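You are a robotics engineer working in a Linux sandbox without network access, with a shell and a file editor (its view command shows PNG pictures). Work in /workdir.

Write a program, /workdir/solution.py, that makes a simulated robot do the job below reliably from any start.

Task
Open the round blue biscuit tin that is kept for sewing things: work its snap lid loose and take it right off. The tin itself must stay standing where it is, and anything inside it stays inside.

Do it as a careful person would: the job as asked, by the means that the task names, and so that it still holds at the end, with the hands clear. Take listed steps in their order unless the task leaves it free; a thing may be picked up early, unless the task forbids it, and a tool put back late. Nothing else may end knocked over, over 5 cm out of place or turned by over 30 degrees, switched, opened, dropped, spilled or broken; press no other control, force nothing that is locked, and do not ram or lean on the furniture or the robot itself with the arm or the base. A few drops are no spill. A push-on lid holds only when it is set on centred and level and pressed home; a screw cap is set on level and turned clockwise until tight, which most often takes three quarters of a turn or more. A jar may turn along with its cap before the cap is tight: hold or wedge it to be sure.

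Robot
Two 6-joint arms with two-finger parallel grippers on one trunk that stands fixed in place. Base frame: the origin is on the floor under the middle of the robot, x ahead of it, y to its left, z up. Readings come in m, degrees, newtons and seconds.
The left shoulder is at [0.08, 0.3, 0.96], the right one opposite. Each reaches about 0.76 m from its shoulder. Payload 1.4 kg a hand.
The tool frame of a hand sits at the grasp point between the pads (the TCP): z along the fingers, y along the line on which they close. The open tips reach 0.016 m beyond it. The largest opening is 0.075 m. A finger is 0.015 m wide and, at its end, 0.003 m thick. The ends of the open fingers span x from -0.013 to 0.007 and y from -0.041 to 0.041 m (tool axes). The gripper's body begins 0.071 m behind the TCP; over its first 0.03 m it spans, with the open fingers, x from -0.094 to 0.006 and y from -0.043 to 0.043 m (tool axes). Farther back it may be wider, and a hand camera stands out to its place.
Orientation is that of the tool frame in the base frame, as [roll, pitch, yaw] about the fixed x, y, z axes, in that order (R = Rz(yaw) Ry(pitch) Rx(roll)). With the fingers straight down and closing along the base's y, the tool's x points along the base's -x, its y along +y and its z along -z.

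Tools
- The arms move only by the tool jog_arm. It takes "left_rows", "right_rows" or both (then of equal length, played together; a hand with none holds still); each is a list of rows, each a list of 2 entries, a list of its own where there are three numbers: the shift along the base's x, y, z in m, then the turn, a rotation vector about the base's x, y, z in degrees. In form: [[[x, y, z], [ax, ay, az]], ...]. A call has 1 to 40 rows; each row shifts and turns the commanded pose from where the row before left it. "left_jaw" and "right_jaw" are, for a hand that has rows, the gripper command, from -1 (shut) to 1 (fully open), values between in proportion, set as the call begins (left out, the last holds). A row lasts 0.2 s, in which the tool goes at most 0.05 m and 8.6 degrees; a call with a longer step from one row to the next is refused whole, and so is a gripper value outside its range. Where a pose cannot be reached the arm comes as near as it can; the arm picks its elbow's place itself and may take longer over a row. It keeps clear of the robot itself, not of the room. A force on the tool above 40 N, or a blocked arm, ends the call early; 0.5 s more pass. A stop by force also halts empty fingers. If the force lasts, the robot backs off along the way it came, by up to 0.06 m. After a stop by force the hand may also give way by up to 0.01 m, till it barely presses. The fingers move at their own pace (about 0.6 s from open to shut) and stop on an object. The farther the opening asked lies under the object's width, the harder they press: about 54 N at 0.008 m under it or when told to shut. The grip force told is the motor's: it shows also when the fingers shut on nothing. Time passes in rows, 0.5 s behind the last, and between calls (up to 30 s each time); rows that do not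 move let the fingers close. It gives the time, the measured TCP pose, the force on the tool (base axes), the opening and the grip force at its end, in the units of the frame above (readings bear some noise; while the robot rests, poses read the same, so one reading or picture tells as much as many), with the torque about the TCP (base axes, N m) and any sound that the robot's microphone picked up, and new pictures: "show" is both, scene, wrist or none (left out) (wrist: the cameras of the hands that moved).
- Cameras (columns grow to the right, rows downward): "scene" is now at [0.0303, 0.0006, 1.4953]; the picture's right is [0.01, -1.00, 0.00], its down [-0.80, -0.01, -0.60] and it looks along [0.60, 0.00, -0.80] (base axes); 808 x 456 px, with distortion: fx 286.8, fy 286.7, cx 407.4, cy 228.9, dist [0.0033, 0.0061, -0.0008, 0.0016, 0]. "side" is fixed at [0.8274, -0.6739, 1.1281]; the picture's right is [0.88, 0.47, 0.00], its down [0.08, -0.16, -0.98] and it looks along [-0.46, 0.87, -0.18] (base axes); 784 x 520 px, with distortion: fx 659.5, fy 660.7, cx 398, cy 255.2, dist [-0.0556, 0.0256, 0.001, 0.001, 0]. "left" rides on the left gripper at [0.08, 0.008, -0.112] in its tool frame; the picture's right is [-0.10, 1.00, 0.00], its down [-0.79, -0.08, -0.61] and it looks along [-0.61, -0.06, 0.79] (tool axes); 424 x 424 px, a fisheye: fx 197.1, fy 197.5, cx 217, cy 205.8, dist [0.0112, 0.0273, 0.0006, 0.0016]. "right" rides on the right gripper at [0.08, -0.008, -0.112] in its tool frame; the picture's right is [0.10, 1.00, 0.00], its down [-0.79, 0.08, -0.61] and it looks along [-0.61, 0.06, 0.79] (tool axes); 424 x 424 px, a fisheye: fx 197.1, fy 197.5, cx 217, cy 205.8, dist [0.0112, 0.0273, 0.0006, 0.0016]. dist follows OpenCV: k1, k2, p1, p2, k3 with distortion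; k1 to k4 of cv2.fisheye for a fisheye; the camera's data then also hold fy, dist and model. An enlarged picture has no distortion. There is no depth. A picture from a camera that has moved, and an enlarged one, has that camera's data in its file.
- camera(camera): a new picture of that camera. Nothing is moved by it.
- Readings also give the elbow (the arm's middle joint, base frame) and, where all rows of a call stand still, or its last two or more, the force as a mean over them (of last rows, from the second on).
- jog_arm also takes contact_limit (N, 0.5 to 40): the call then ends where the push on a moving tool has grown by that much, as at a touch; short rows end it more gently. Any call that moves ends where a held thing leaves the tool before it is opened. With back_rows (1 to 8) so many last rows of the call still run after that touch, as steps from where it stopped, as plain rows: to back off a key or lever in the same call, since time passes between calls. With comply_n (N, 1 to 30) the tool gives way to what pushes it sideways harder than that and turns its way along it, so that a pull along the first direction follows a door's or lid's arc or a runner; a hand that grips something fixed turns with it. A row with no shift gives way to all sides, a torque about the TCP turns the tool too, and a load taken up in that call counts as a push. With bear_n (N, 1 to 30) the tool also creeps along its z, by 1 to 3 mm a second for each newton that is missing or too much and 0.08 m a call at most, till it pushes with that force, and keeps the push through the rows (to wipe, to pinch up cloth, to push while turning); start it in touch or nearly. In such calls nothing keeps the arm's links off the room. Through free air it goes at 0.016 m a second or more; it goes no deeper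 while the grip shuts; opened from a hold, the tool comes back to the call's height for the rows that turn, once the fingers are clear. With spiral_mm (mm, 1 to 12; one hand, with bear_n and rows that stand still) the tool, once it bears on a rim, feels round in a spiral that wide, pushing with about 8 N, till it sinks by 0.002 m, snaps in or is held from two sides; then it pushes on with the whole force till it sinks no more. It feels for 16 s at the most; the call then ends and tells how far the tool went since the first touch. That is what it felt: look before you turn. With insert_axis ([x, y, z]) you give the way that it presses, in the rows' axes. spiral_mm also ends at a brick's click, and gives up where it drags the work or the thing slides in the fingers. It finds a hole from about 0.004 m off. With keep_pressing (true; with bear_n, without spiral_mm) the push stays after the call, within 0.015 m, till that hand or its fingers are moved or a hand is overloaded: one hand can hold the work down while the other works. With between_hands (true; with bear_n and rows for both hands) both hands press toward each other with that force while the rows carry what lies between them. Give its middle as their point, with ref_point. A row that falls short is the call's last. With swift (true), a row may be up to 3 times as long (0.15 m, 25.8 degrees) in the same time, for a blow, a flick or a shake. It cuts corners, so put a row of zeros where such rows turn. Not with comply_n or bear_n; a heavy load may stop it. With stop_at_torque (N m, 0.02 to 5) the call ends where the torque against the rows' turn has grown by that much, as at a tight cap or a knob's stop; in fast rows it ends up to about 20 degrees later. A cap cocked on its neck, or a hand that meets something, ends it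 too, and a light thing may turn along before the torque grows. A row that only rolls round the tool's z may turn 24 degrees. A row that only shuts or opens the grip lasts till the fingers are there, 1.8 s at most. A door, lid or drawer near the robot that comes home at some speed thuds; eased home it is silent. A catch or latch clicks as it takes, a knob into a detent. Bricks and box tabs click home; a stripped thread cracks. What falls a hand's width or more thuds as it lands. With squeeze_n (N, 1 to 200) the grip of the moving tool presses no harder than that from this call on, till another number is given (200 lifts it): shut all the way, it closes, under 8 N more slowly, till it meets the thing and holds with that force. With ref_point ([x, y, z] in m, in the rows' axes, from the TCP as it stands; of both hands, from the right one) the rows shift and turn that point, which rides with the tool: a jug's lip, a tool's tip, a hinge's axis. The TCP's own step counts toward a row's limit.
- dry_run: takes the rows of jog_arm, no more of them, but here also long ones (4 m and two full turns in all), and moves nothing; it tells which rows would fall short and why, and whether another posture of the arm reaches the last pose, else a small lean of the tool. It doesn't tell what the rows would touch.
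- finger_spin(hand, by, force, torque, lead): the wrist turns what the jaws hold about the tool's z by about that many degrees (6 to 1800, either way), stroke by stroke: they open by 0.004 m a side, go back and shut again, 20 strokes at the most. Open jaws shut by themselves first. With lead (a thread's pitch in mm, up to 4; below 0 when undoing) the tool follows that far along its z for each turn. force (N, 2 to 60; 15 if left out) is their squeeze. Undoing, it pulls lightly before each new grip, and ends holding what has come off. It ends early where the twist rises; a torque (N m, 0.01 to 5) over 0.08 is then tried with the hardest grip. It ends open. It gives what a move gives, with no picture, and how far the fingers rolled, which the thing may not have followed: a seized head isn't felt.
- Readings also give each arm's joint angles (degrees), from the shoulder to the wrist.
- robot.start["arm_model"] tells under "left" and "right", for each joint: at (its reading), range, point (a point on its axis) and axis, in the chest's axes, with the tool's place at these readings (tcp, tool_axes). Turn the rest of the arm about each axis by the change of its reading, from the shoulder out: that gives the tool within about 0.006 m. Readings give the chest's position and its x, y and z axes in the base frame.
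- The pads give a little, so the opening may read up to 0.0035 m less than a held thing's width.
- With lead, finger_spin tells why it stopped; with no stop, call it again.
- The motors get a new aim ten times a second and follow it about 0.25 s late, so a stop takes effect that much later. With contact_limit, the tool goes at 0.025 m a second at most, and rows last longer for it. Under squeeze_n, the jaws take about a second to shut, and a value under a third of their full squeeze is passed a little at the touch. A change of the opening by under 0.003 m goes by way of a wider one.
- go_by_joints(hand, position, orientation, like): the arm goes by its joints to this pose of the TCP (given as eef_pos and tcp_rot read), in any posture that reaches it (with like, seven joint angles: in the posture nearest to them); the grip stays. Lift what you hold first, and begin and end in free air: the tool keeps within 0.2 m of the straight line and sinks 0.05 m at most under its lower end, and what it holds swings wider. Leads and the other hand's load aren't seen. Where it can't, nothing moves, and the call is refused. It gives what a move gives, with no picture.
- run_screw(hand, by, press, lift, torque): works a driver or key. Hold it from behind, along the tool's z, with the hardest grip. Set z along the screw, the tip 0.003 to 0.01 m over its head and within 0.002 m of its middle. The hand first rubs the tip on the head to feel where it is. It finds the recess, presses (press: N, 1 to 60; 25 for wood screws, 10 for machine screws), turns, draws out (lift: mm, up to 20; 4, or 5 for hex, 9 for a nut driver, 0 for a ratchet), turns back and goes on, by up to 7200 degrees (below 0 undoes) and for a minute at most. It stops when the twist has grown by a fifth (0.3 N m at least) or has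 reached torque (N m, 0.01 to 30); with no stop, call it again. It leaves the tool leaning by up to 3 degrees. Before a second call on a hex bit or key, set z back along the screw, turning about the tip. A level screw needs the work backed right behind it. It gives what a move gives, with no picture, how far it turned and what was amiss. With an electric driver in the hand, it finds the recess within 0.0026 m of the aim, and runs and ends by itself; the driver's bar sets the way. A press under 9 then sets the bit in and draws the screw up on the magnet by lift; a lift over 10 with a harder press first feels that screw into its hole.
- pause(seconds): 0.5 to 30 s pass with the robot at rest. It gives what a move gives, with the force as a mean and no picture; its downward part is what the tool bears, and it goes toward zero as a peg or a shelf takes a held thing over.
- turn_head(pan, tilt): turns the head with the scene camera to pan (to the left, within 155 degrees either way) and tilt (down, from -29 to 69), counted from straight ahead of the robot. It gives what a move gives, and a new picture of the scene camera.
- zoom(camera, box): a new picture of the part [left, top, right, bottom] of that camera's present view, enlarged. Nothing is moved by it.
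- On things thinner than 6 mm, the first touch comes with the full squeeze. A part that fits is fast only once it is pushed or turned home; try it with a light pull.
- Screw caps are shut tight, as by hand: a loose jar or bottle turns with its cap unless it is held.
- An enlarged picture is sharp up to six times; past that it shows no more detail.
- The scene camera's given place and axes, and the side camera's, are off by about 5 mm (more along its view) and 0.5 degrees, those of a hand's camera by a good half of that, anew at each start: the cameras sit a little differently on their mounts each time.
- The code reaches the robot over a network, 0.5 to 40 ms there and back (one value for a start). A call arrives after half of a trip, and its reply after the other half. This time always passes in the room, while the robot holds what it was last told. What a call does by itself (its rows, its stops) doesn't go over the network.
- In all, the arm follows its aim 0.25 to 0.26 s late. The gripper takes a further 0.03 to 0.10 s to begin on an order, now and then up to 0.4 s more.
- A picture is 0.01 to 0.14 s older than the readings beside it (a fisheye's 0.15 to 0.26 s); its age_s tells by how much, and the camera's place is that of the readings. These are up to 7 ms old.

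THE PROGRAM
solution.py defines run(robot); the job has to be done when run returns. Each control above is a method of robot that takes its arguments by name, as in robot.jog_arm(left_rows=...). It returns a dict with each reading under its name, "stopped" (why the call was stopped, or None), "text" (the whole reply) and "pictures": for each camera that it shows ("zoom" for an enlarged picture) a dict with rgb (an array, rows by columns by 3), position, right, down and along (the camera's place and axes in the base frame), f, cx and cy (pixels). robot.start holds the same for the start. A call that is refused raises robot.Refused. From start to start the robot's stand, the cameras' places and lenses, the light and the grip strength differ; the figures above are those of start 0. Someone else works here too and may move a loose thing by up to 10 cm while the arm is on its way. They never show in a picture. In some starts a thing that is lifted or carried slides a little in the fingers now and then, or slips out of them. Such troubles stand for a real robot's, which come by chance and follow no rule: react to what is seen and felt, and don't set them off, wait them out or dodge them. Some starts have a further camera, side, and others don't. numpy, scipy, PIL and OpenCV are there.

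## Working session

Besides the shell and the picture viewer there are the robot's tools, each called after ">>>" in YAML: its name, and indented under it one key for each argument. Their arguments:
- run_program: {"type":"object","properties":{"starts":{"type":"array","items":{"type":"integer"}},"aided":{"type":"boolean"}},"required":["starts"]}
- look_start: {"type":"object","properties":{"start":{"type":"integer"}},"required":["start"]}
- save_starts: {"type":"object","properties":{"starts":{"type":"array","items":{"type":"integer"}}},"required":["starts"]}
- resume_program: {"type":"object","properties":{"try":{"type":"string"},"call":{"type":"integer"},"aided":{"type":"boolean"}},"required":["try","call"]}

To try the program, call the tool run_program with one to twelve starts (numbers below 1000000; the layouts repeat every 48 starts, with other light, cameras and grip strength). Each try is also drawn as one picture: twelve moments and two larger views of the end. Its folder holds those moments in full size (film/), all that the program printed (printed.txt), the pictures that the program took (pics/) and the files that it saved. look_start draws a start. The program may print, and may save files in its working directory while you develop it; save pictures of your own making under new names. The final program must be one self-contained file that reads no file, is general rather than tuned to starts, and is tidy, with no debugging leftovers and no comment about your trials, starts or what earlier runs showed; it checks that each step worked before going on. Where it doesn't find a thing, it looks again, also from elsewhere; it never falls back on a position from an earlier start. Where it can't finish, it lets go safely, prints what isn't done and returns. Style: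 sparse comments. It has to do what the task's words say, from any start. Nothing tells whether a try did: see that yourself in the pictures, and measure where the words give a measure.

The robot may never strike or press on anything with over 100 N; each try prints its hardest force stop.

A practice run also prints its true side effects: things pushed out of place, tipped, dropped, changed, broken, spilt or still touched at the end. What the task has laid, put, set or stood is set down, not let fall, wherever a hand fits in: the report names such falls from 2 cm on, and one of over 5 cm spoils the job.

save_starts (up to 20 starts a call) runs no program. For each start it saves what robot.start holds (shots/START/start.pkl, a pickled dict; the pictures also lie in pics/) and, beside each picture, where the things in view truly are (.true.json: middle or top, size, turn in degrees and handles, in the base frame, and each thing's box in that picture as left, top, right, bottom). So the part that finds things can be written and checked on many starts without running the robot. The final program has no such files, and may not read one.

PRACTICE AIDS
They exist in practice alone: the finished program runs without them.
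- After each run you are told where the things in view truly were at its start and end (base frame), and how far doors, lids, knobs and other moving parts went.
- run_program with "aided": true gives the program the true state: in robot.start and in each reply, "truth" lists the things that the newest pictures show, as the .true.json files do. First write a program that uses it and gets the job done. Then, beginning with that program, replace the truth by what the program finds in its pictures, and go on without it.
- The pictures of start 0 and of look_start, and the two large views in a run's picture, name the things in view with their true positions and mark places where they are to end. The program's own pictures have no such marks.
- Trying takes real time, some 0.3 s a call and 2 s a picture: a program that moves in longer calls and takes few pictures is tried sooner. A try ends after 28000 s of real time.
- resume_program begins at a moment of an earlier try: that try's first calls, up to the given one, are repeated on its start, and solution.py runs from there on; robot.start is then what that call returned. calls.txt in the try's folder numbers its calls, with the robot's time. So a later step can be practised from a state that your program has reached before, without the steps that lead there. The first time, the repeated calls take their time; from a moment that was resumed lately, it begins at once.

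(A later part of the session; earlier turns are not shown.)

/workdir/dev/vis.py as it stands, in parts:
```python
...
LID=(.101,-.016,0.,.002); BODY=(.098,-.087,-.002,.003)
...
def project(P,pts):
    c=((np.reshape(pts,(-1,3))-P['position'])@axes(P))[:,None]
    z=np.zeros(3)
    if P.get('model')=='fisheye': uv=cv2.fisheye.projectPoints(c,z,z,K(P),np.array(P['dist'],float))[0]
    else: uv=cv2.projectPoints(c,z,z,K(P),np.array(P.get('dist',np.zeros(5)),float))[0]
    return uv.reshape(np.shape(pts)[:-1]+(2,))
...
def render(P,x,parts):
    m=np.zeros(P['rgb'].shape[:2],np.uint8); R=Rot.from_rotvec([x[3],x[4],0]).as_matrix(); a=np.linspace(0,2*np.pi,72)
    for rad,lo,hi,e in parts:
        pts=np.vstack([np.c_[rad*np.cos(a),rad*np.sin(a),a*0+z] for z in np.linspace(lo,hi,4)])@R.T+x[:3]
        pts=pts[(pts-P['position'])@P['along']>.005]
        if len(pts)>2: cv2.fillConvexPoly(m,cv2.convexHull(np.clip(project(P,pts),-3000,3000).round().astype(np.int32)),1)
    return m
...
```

View /tmp/m.png

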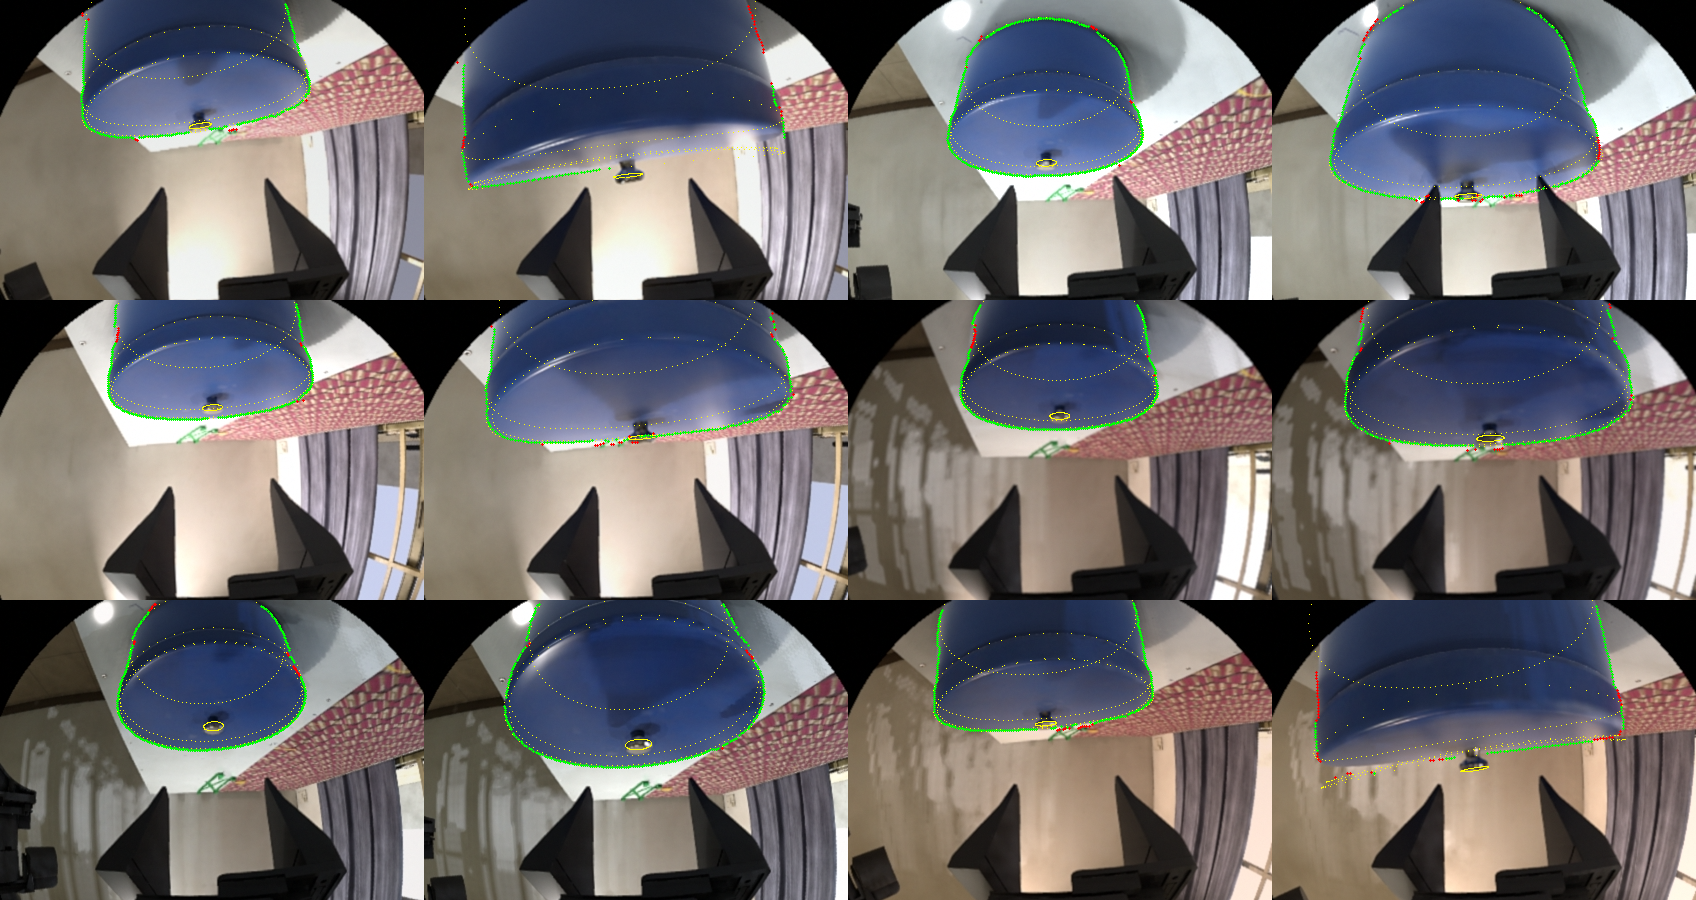

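```bash
cd /workdir; cat > dev/t3.py <<'E'
import sys,pickle,time,glob,json; sys.path.insert(0,'dev')
from vis import *
CELL=.005
def disc(r):
    n=2*int(round(r/CELL))+1
    return cv2.getStructuringElement(cv2.MORPH_ELLIPSE,(n,n))
def tmap(P,tin):
    span=np.arange(.45,-.45,-CELL)
    grid=np.dstack(np.meshgrid(tin[0]+span,tin[1]+span,[tin[2]-.087],indexing='ij'))
    uv=project(P,grid).astype(np.float32)
    view=cv2.remap(cv2.GaussianBlur(P['rgb'],(0,0),.6),uv[...,0],uv[...,1],cv2.INTER_LINEAR).astype(np.float32)
    away=np.linalg.norm(grid[...,:2]-tin[:2],axis=2)
    ring=view[(away>.12)&(away<.24)]
    rel=view/np.median(ring[ring.min(1)>=np.percentile(ring.min(1),60)],0)
    bright=rel.mean(2); colour=(rel.max(2)-rel.min(2))/(bright+.15)
    sil=cv2.remap(render(P,np.r_[tin,0,0],[LID,BODY]),uv[...,0],uv[...,1],cv2.INTER_NEAREST)
    hidden=cv2.dilate(sil,disc(.01))>0
    bare=cv2.morphologyEx(((colour<.24)&(bright>.33)).astype(np.uint8),cv2.MORPH_OPEN,disc(.015))
    _,lab=cv2.connectedComponents(bare|hidden)
    top=lab==lab[np.unravel_index(away.argmin(),away.shape)]
    table=cv2.fillConvexPoly(np.zeros_like(bare),cv2.convexHull(cv2.findNonZero((top&~hidden).astype(np.uint8))),1)>0
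    grain=cv2.GaussianBlur(np.abs(bright-cv2.GaussianBlur(bright,(0,0),1.5)),(0,0),1.5)/(cv2.GaussianBlur(bright,(0,0),1.5)+.1)
    col=cv2.morphologyEx(((colour>=.24)&table&~hidden).astype(np.uint8),cv2.MORPH_CLOSE,disc(.01))
    col=cv2.morphologyEx(col,cv2.MORPH_OPEN,disc(.005))
    n,lab=cv2.connectedComponents(col)
    cloth=np.zeros_like(table); info=[]
    for i in range(1,n):
        m=lab==i
        if m.sum()*CELL**2>.004: info.append((round(m.sum()*CELL**2,3),round(float(np.median(grain[m])),3)))
        if m.sum()*CELL**2>.025 and np.median(grain[m])>.03: cloth|=m
    block=~table|((col>0)&~cloth)
    im=view.astype(np.uint8)[...,::-1].copy()
    o=np.zeros_like(im); o[top&~hidden]=(255,255,255); o[table&~top]=(90,90,90); o[cloth]=(0,160,0); o[block]=(0,0,160); o[hidden]=(160,0,0)
    return np.hstack([im,o]),info
out=[]
for i in range(48):
    s=pickle.load(open(f'shots/{i}/start.pkl','rb')); P=s['pictures']['scene']
    t={x['name']:x for x in json.load(open(f'shots/{i}/pics/000_scene.true.json'))['things']}
    im,info=tmap(P,np.array([*t['lid']['centre'][:2],.887])); print(i,info,end='; ')
    out.append(im)
cv2.imwrite('/tmp/m.png',np.vstack([np.hstack(out[i:i+5]) for i in range(0,40,5)]))
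E
python3 dev/t3.py
```

```text
0 [(np.float64(0.036), 0.105), (np.float64(0.019), 0.036), (np.float64(0.007), 0.096)]; 1 [(np.float64(0.062), 0.063), (np.float64(0.019), 0.052), (np.float64(0.008), 0.078)]; 2 [(np.float64(0.06), 0.087), (np.float64(0.006), 0.073), (np.float64(0.007), 0.08), (np.float64(0.012), 0.006)]; 3 [(np.float64(0.054), 0.085), (np.float64(0.031), 0.025), (np.float64(0.008), 0.092)]; 4 [(np.float64(0.035), 0.086), (np.float64(0.007), 0.082)]; 5 [(np.float64(0.038), 0.098), (np.float64(0.019), 0.043), (np.float64(0.007), 0.085)]; 6 [(np.float64(0.06), 0.09), (np.float64(0.007), 0.084)]; 7 [(np.float64(0.046), 0.092), (np.float64(0.05), 0.013), (np.float64(0.007), 0.078)]; 8 [(np.float64(0.035), 0.093), (np.float64(0.03), 0.029), (np.float64(0.007), 0.089)]; 9 [(np.float64(0.058), 0.089), (np.float64(0.007), 0.083)]; 10 [(np.float64(0.041), 0.103), (np.float64(0.024), 0.05), (np.float64(0.007), 0.09)]; 11 [(np.float64(0.059), 0.083), (np.float64(0.012), 0.044), (np.float64(0.007), 0.083)]; 12 [(np.float64(0.044), 0.105), (np.float64(0.02), 0.033), (np.float64(0.007), 0.091)]; 13 [(np.float64(0.02), 0.09), (np.float64(0.028), 0.02), (np.float64(0.007), 0.08)]; 14 [(np.float64(0.041), 0.096), (np.float64(0.027), 0.049), (np.float64(0.007), 0.084)]; 15 [(np.float64(0.043), 0.091), (np.float64(0.02), 0.041), (np.float64(0.007), 0.085)]; 16 [(np.float64(0.062), 0.091), (np.float64(0.007), 0.084)]; 17 [(np.float64(0.048), 0.101), (np.float64(0.014), 0.059), (np.float64(0.007), 0.086)]; 18 [(np.float64(0.062), 0.088), (np.float64(0.029), 0.024), (np.float64(0.008), 0.088)]; 19 [(np.float64(0.031), 0.092), (np.float64(0.02), 0.036), (np.float64(0.007), 0.085)]; 20 [(np.float64(0.038), 0.111), (np.float64(0.019), 0.042), (np.float64(0.007), 0.09)]; 21 [(np.float64(0.058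), 0.114), (np.float64(0.013), 0.049), (np.float64(0.007), 0.088)]; 22 [(np.float64(0.052), 0.094), (np.float64(0.007), 0.045), (np.float64(0.008), 0.089)]; 23 [(np.float64(0.06), 0.078), (np.float64(0.021), 0.023), (np.float64(0.007), 0.08)]; 24 [(np.float64(0.039), 0.085), (np.float64(0.025), 0.029), (np.float64(0.007), 0.083)]; 25 [(np.float64(0.062), 0.098), (np.float64(0.009), 0.055), (np.float64(0.007), 0.089)]; 26 [(np.float64(0.045), 0.079), (np.float64(0.008), 0.058), (np.float64(0.007), 0.074)]; 27 [(np.float64(0.057), 0.104), (np.float64(0.008), 0.093)]; 28 [(np.float64(0.063), 0.088), (np.float64(0.023), 0.03), (np.float64(0.007), 0.087)]; 29 [(np.float64(0.046), 0.116), (np.float64(0.008), 0.088)]; 30 [(np.float64(0.019), 0.035), (np.float64(0.008), 0.095)]; 31 [(np.float64(0.031), 0.084), (np.float64(0.02), 0.038), (np.float64(0.007), 0.074)]; 32 [(np.float64(0.056), 0.101), (np.float64(0.007), 0.092)]; 33 [(np.float64(0.056), 0.094), (np.float64(0.027), 0.03), (np.float64(0.006), 0.1)]; 34 [(np.float64(0.032), 0.086), (np.float64(0.022), 0.032), (np.float64(0.007), 0.085)]; 35 [(np.float64(0.064), 0.097), (np.float64(0.005), 0.071), (np.float64(0.007), 0.093)]; 36 [(np.float64(0.025), 0.092), (np.float64(0.008), 0.089)]; 37 [(np.float64(0.055), 0.095), (np.float64(0.03), 0.035), (np.float64(0.008), 0.096)]; 38 [(np.float64(0.058), 0.075), (np.float64(0.02), 0.049), (np.float64(0.008), 0.073)]; 39 [(np.float64(0.019), 0.1), (np.float64(0.027), 0.027), (np.float64(0.007), 0.087)]; 40 [(np.float64(0.055), 0.108), (np.float64(0.018), 0.025), (np.float64(0.007), 0.094)]; 41 [(np.float64(0.056), 0.091), (np.float64(0.032), 0.03), (np.float64(0.008), 0.087)]; 42 [(np.float64(0.037), 0.08), (np.float64(0.006), 0.039), (np.float64(0.008), 0.086)]; 43 [(np.float64(0.056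), 0.088), (np.float64(0.033), 0.021), (np.float64(0.007), 0.087), (np.float64(0.005), 0.11)]; 44 [(np.float64(0.056), 0.081), (np.float64(0.024), 0.027), (np.float64(0.007), 0.085)]; 45 [(np.float64(0.041), 0.105), (np.float64(0.025), 0.031), (np.float64(0.007), 0.081)]; 46 [(np.float64(0.056), 0.112), (np.float64(0.005), 0.02), (np.float64(0.008), 0.103)]; 47 [(np.float64(0.055), 0.093), (np.float64(0.007), 0.084)]; 
```

View /tmp/m.png

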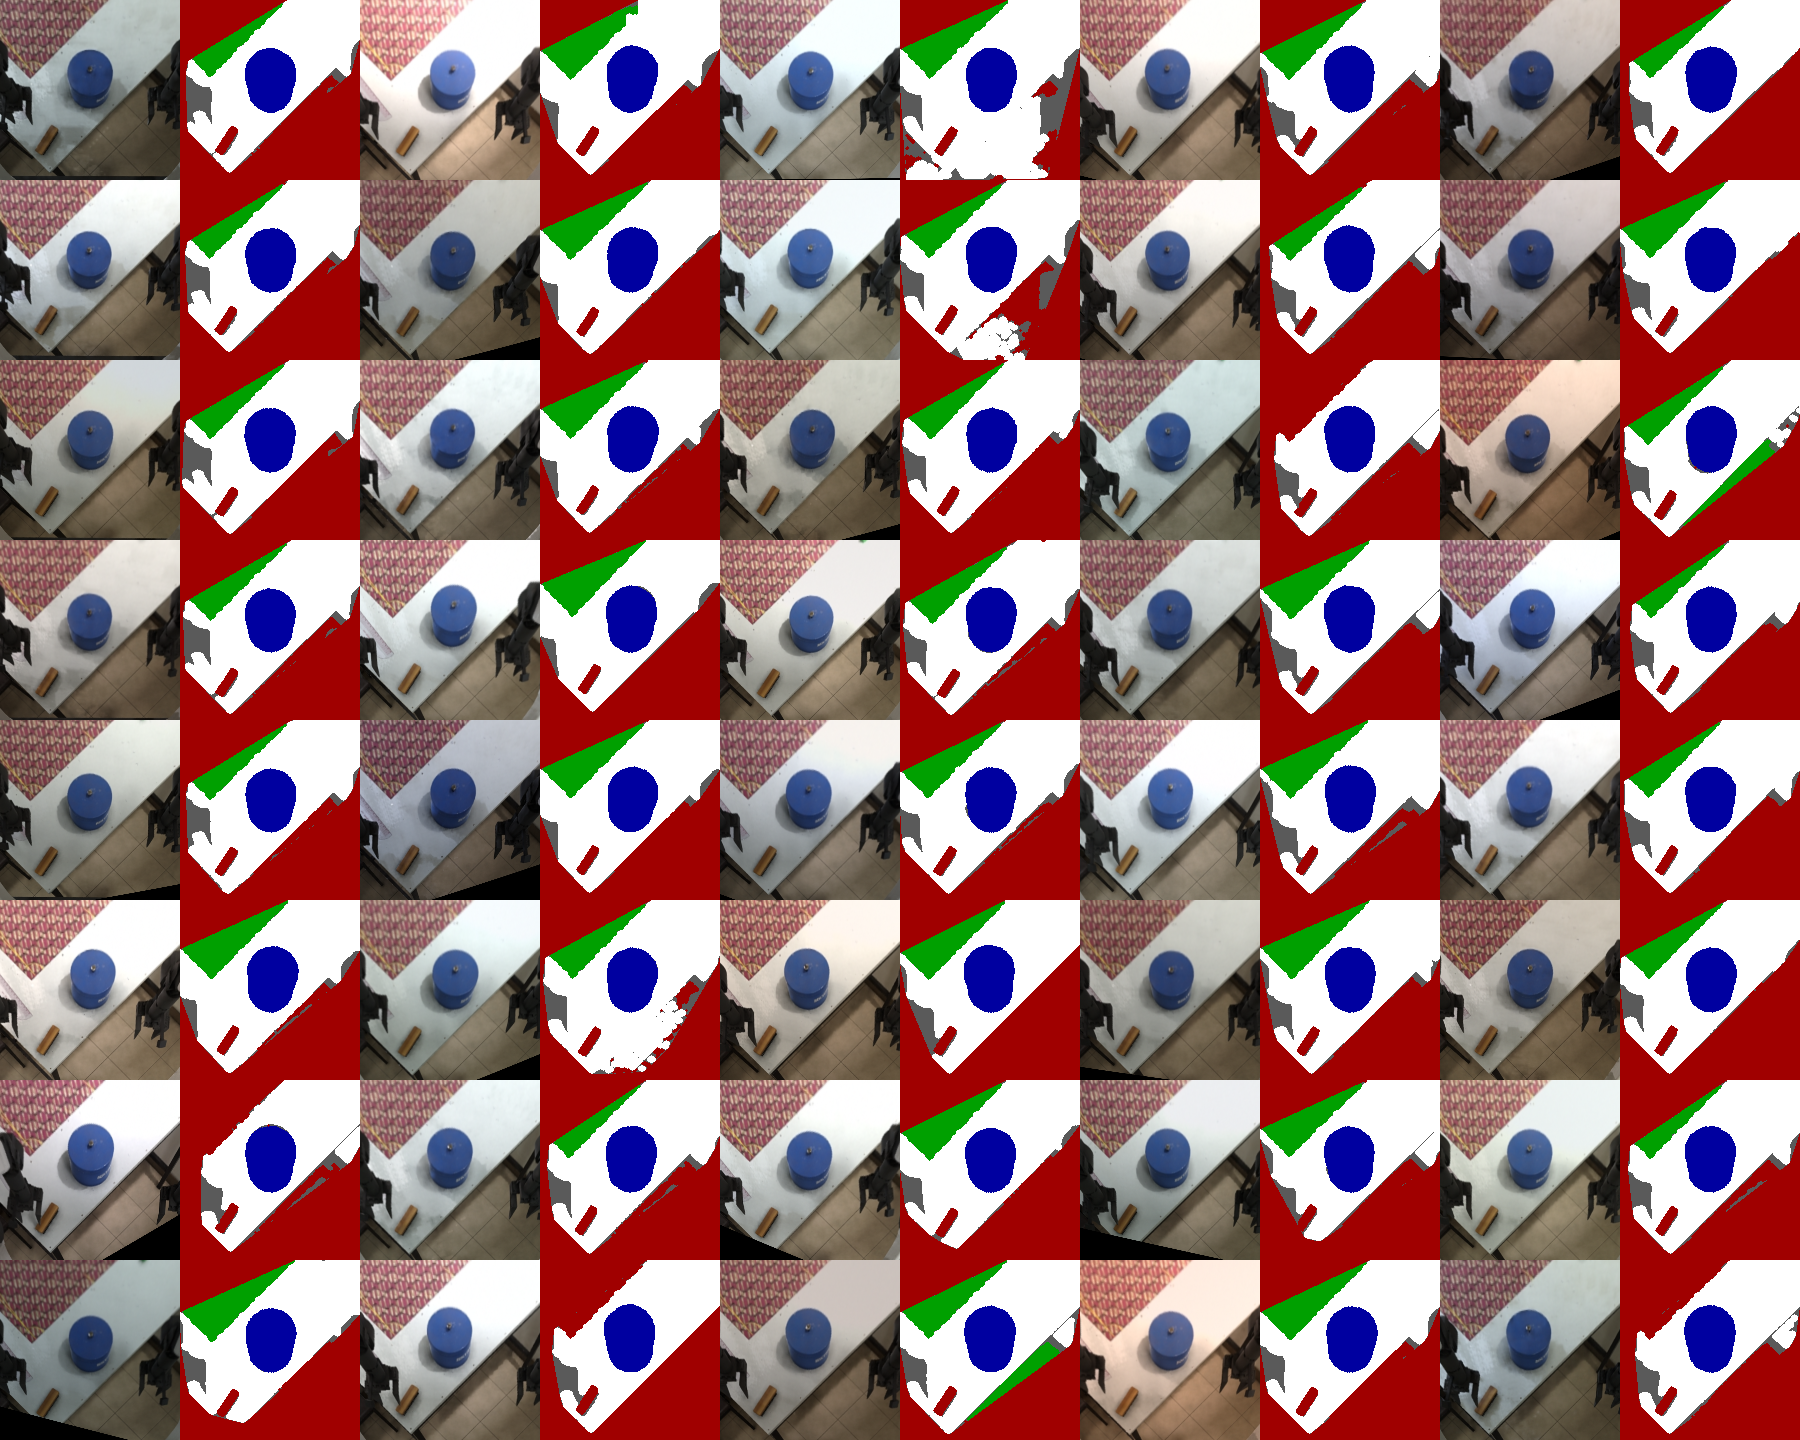

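```bash
cd /workdir; python3 - <<'E'
s=open('dev/t3.py').read()
a=s.index('    bare=cv2.morph'); b=s.index('out=[]')
s=s[:a]+'''    def opened(m,r): return cv2.morphologyEx(m.astype(np.uint8),cv2.MORPH_OPEN,disc(r))
    def blur(m,r): return cv2.GaussianBlur(m,(0,0),r/CELL)
    grain=blur(np.abs(bright-blur(bright,.008)),.008)/(blur(bright,.008)+.1)
    cloth=opened((blur(colour,.01)>.3)&(grain>.04)&~hidden,.06)
    cloth=cv2.dilate(cloth,disc(.04))>0
    bare=opened(colour/.25+np.maximum(.9-bright,0)/.35<1,.02)
    _,lab=cv2.connectedComponents(bare|hidden|cloth)
    top=lab==lab[np.unravel_index(away.argmin(),away.shape)]
    table=cv2.fillConvexPoly(np.zeros_like(bare),cv2.convexHull(cv2.findNonZero((top&~hidden).astype(np.uint8))),1)>0
    thing=opened((colour>.3)&~cloth&~hidden,.005)>0
    block=~table|thing
    im=view.astype(np.uint8)[...,::-1].copy()
    o=im.copy(); o[cloth&top]//=np.array([2,1,2],np.uint8); o[block]=(0,0,160); o[hidden]=(160,0,0)
    return o,''
'''+s[b:]
s=s.replace("; print(i,info,end='; ')","").replace("i+5]) for i in range(0,40,5)","i+8]) for i in range(0,48,8)")
open('dev/t3.py','w').write(s)
E
python3 dev/t3.py
```

```text
(no output)
```

View /tmp/m.png

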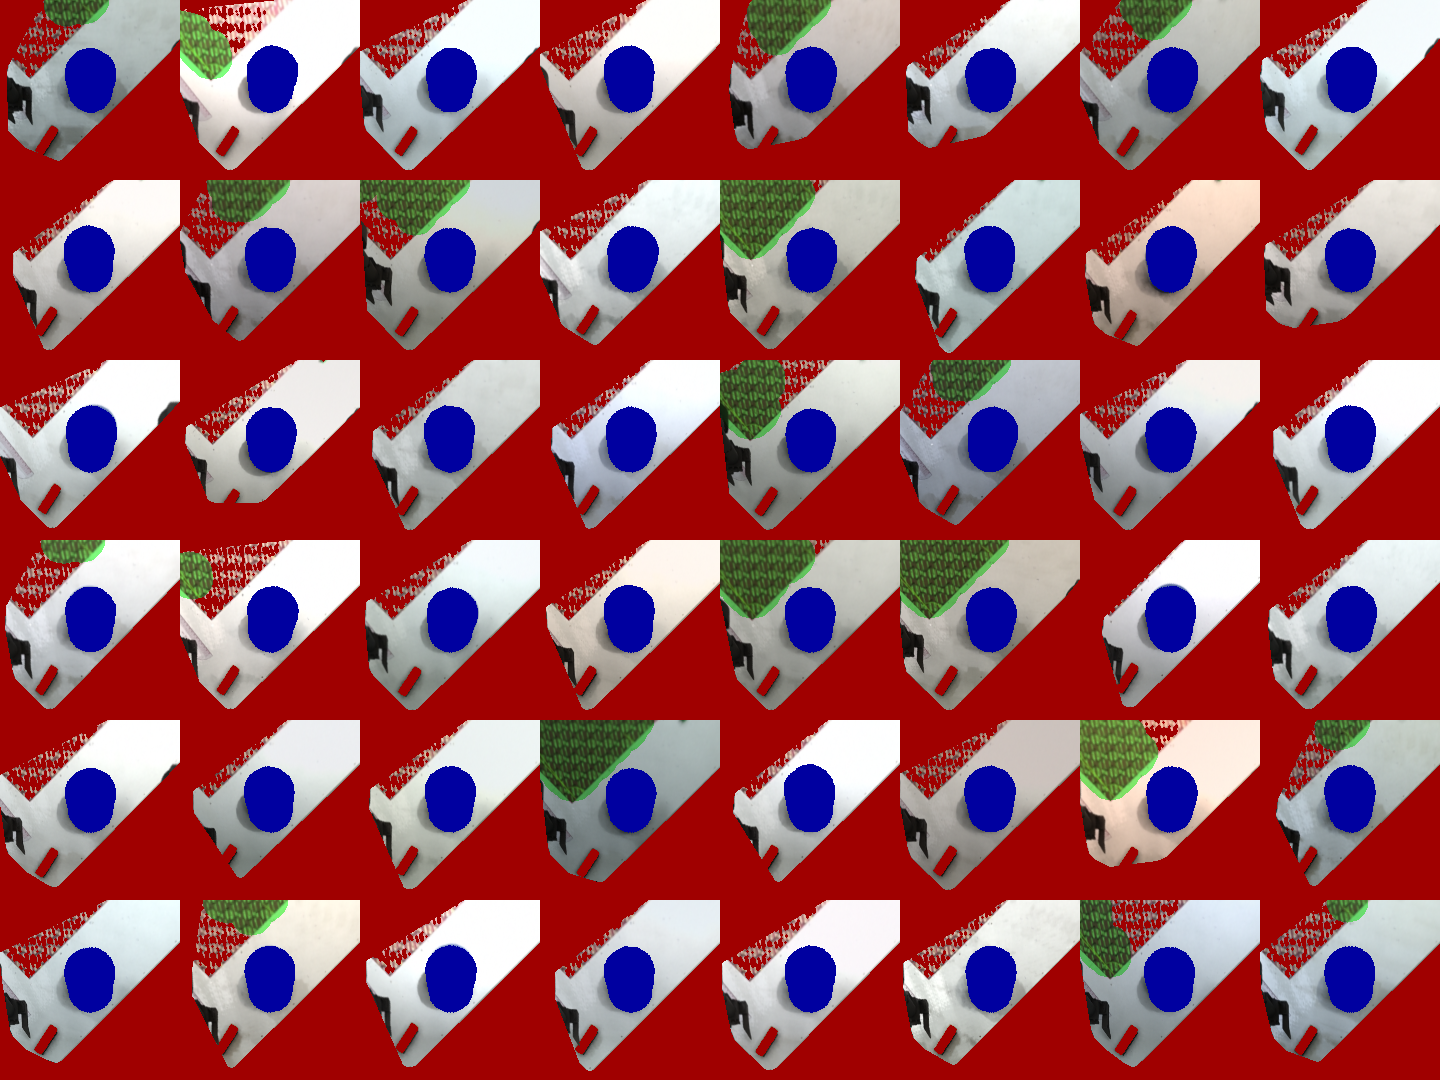

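```bash
cd /workdir; python3 - <<'E'
s=open('dev/t3.py').read()
s=s.replace("cloth=opened((blur(colour,.01)>.3)&(grain>.04)&~hidden,.06)","""bc=blur(colour,.015); bg=blur(grain,.012)
    pc=lambda a:np.percentile(a,[0,100]); ST.append(np.r_[pc(bc[10:45,10:40]),pc(bg[10:45,10:40]),pc(bg[145:165,95:125]),np.median(colour[143:148,46:51])])
    cloth=opened((bc>.17)&(bg>.035)&~hidden,.06)""").replace("def tmap","ST=[]\ndef tmap").replace("disc(.04))>0","disc(.035))>0")
s+="\nnp.set_printoptions(precision=3,suppress=True);print('cloth colour lo hi, cloth grain lo hi, floor grain lo hi, brush colour');print(np.min(ST,0));print(np.max(ST,0))\n"
open('dev/t3.py','w').write(s)
E
python3 dev/t3.py
```

```text
cloth colour lo hi, cloth grain lo hi, floor grain lo hi, brush colour
[0.265 0.378 0.051 0.086 0.005 0.029 0.042]
[0.327 0.466 0.09  0.142 0.008 0.265 0.687]
```

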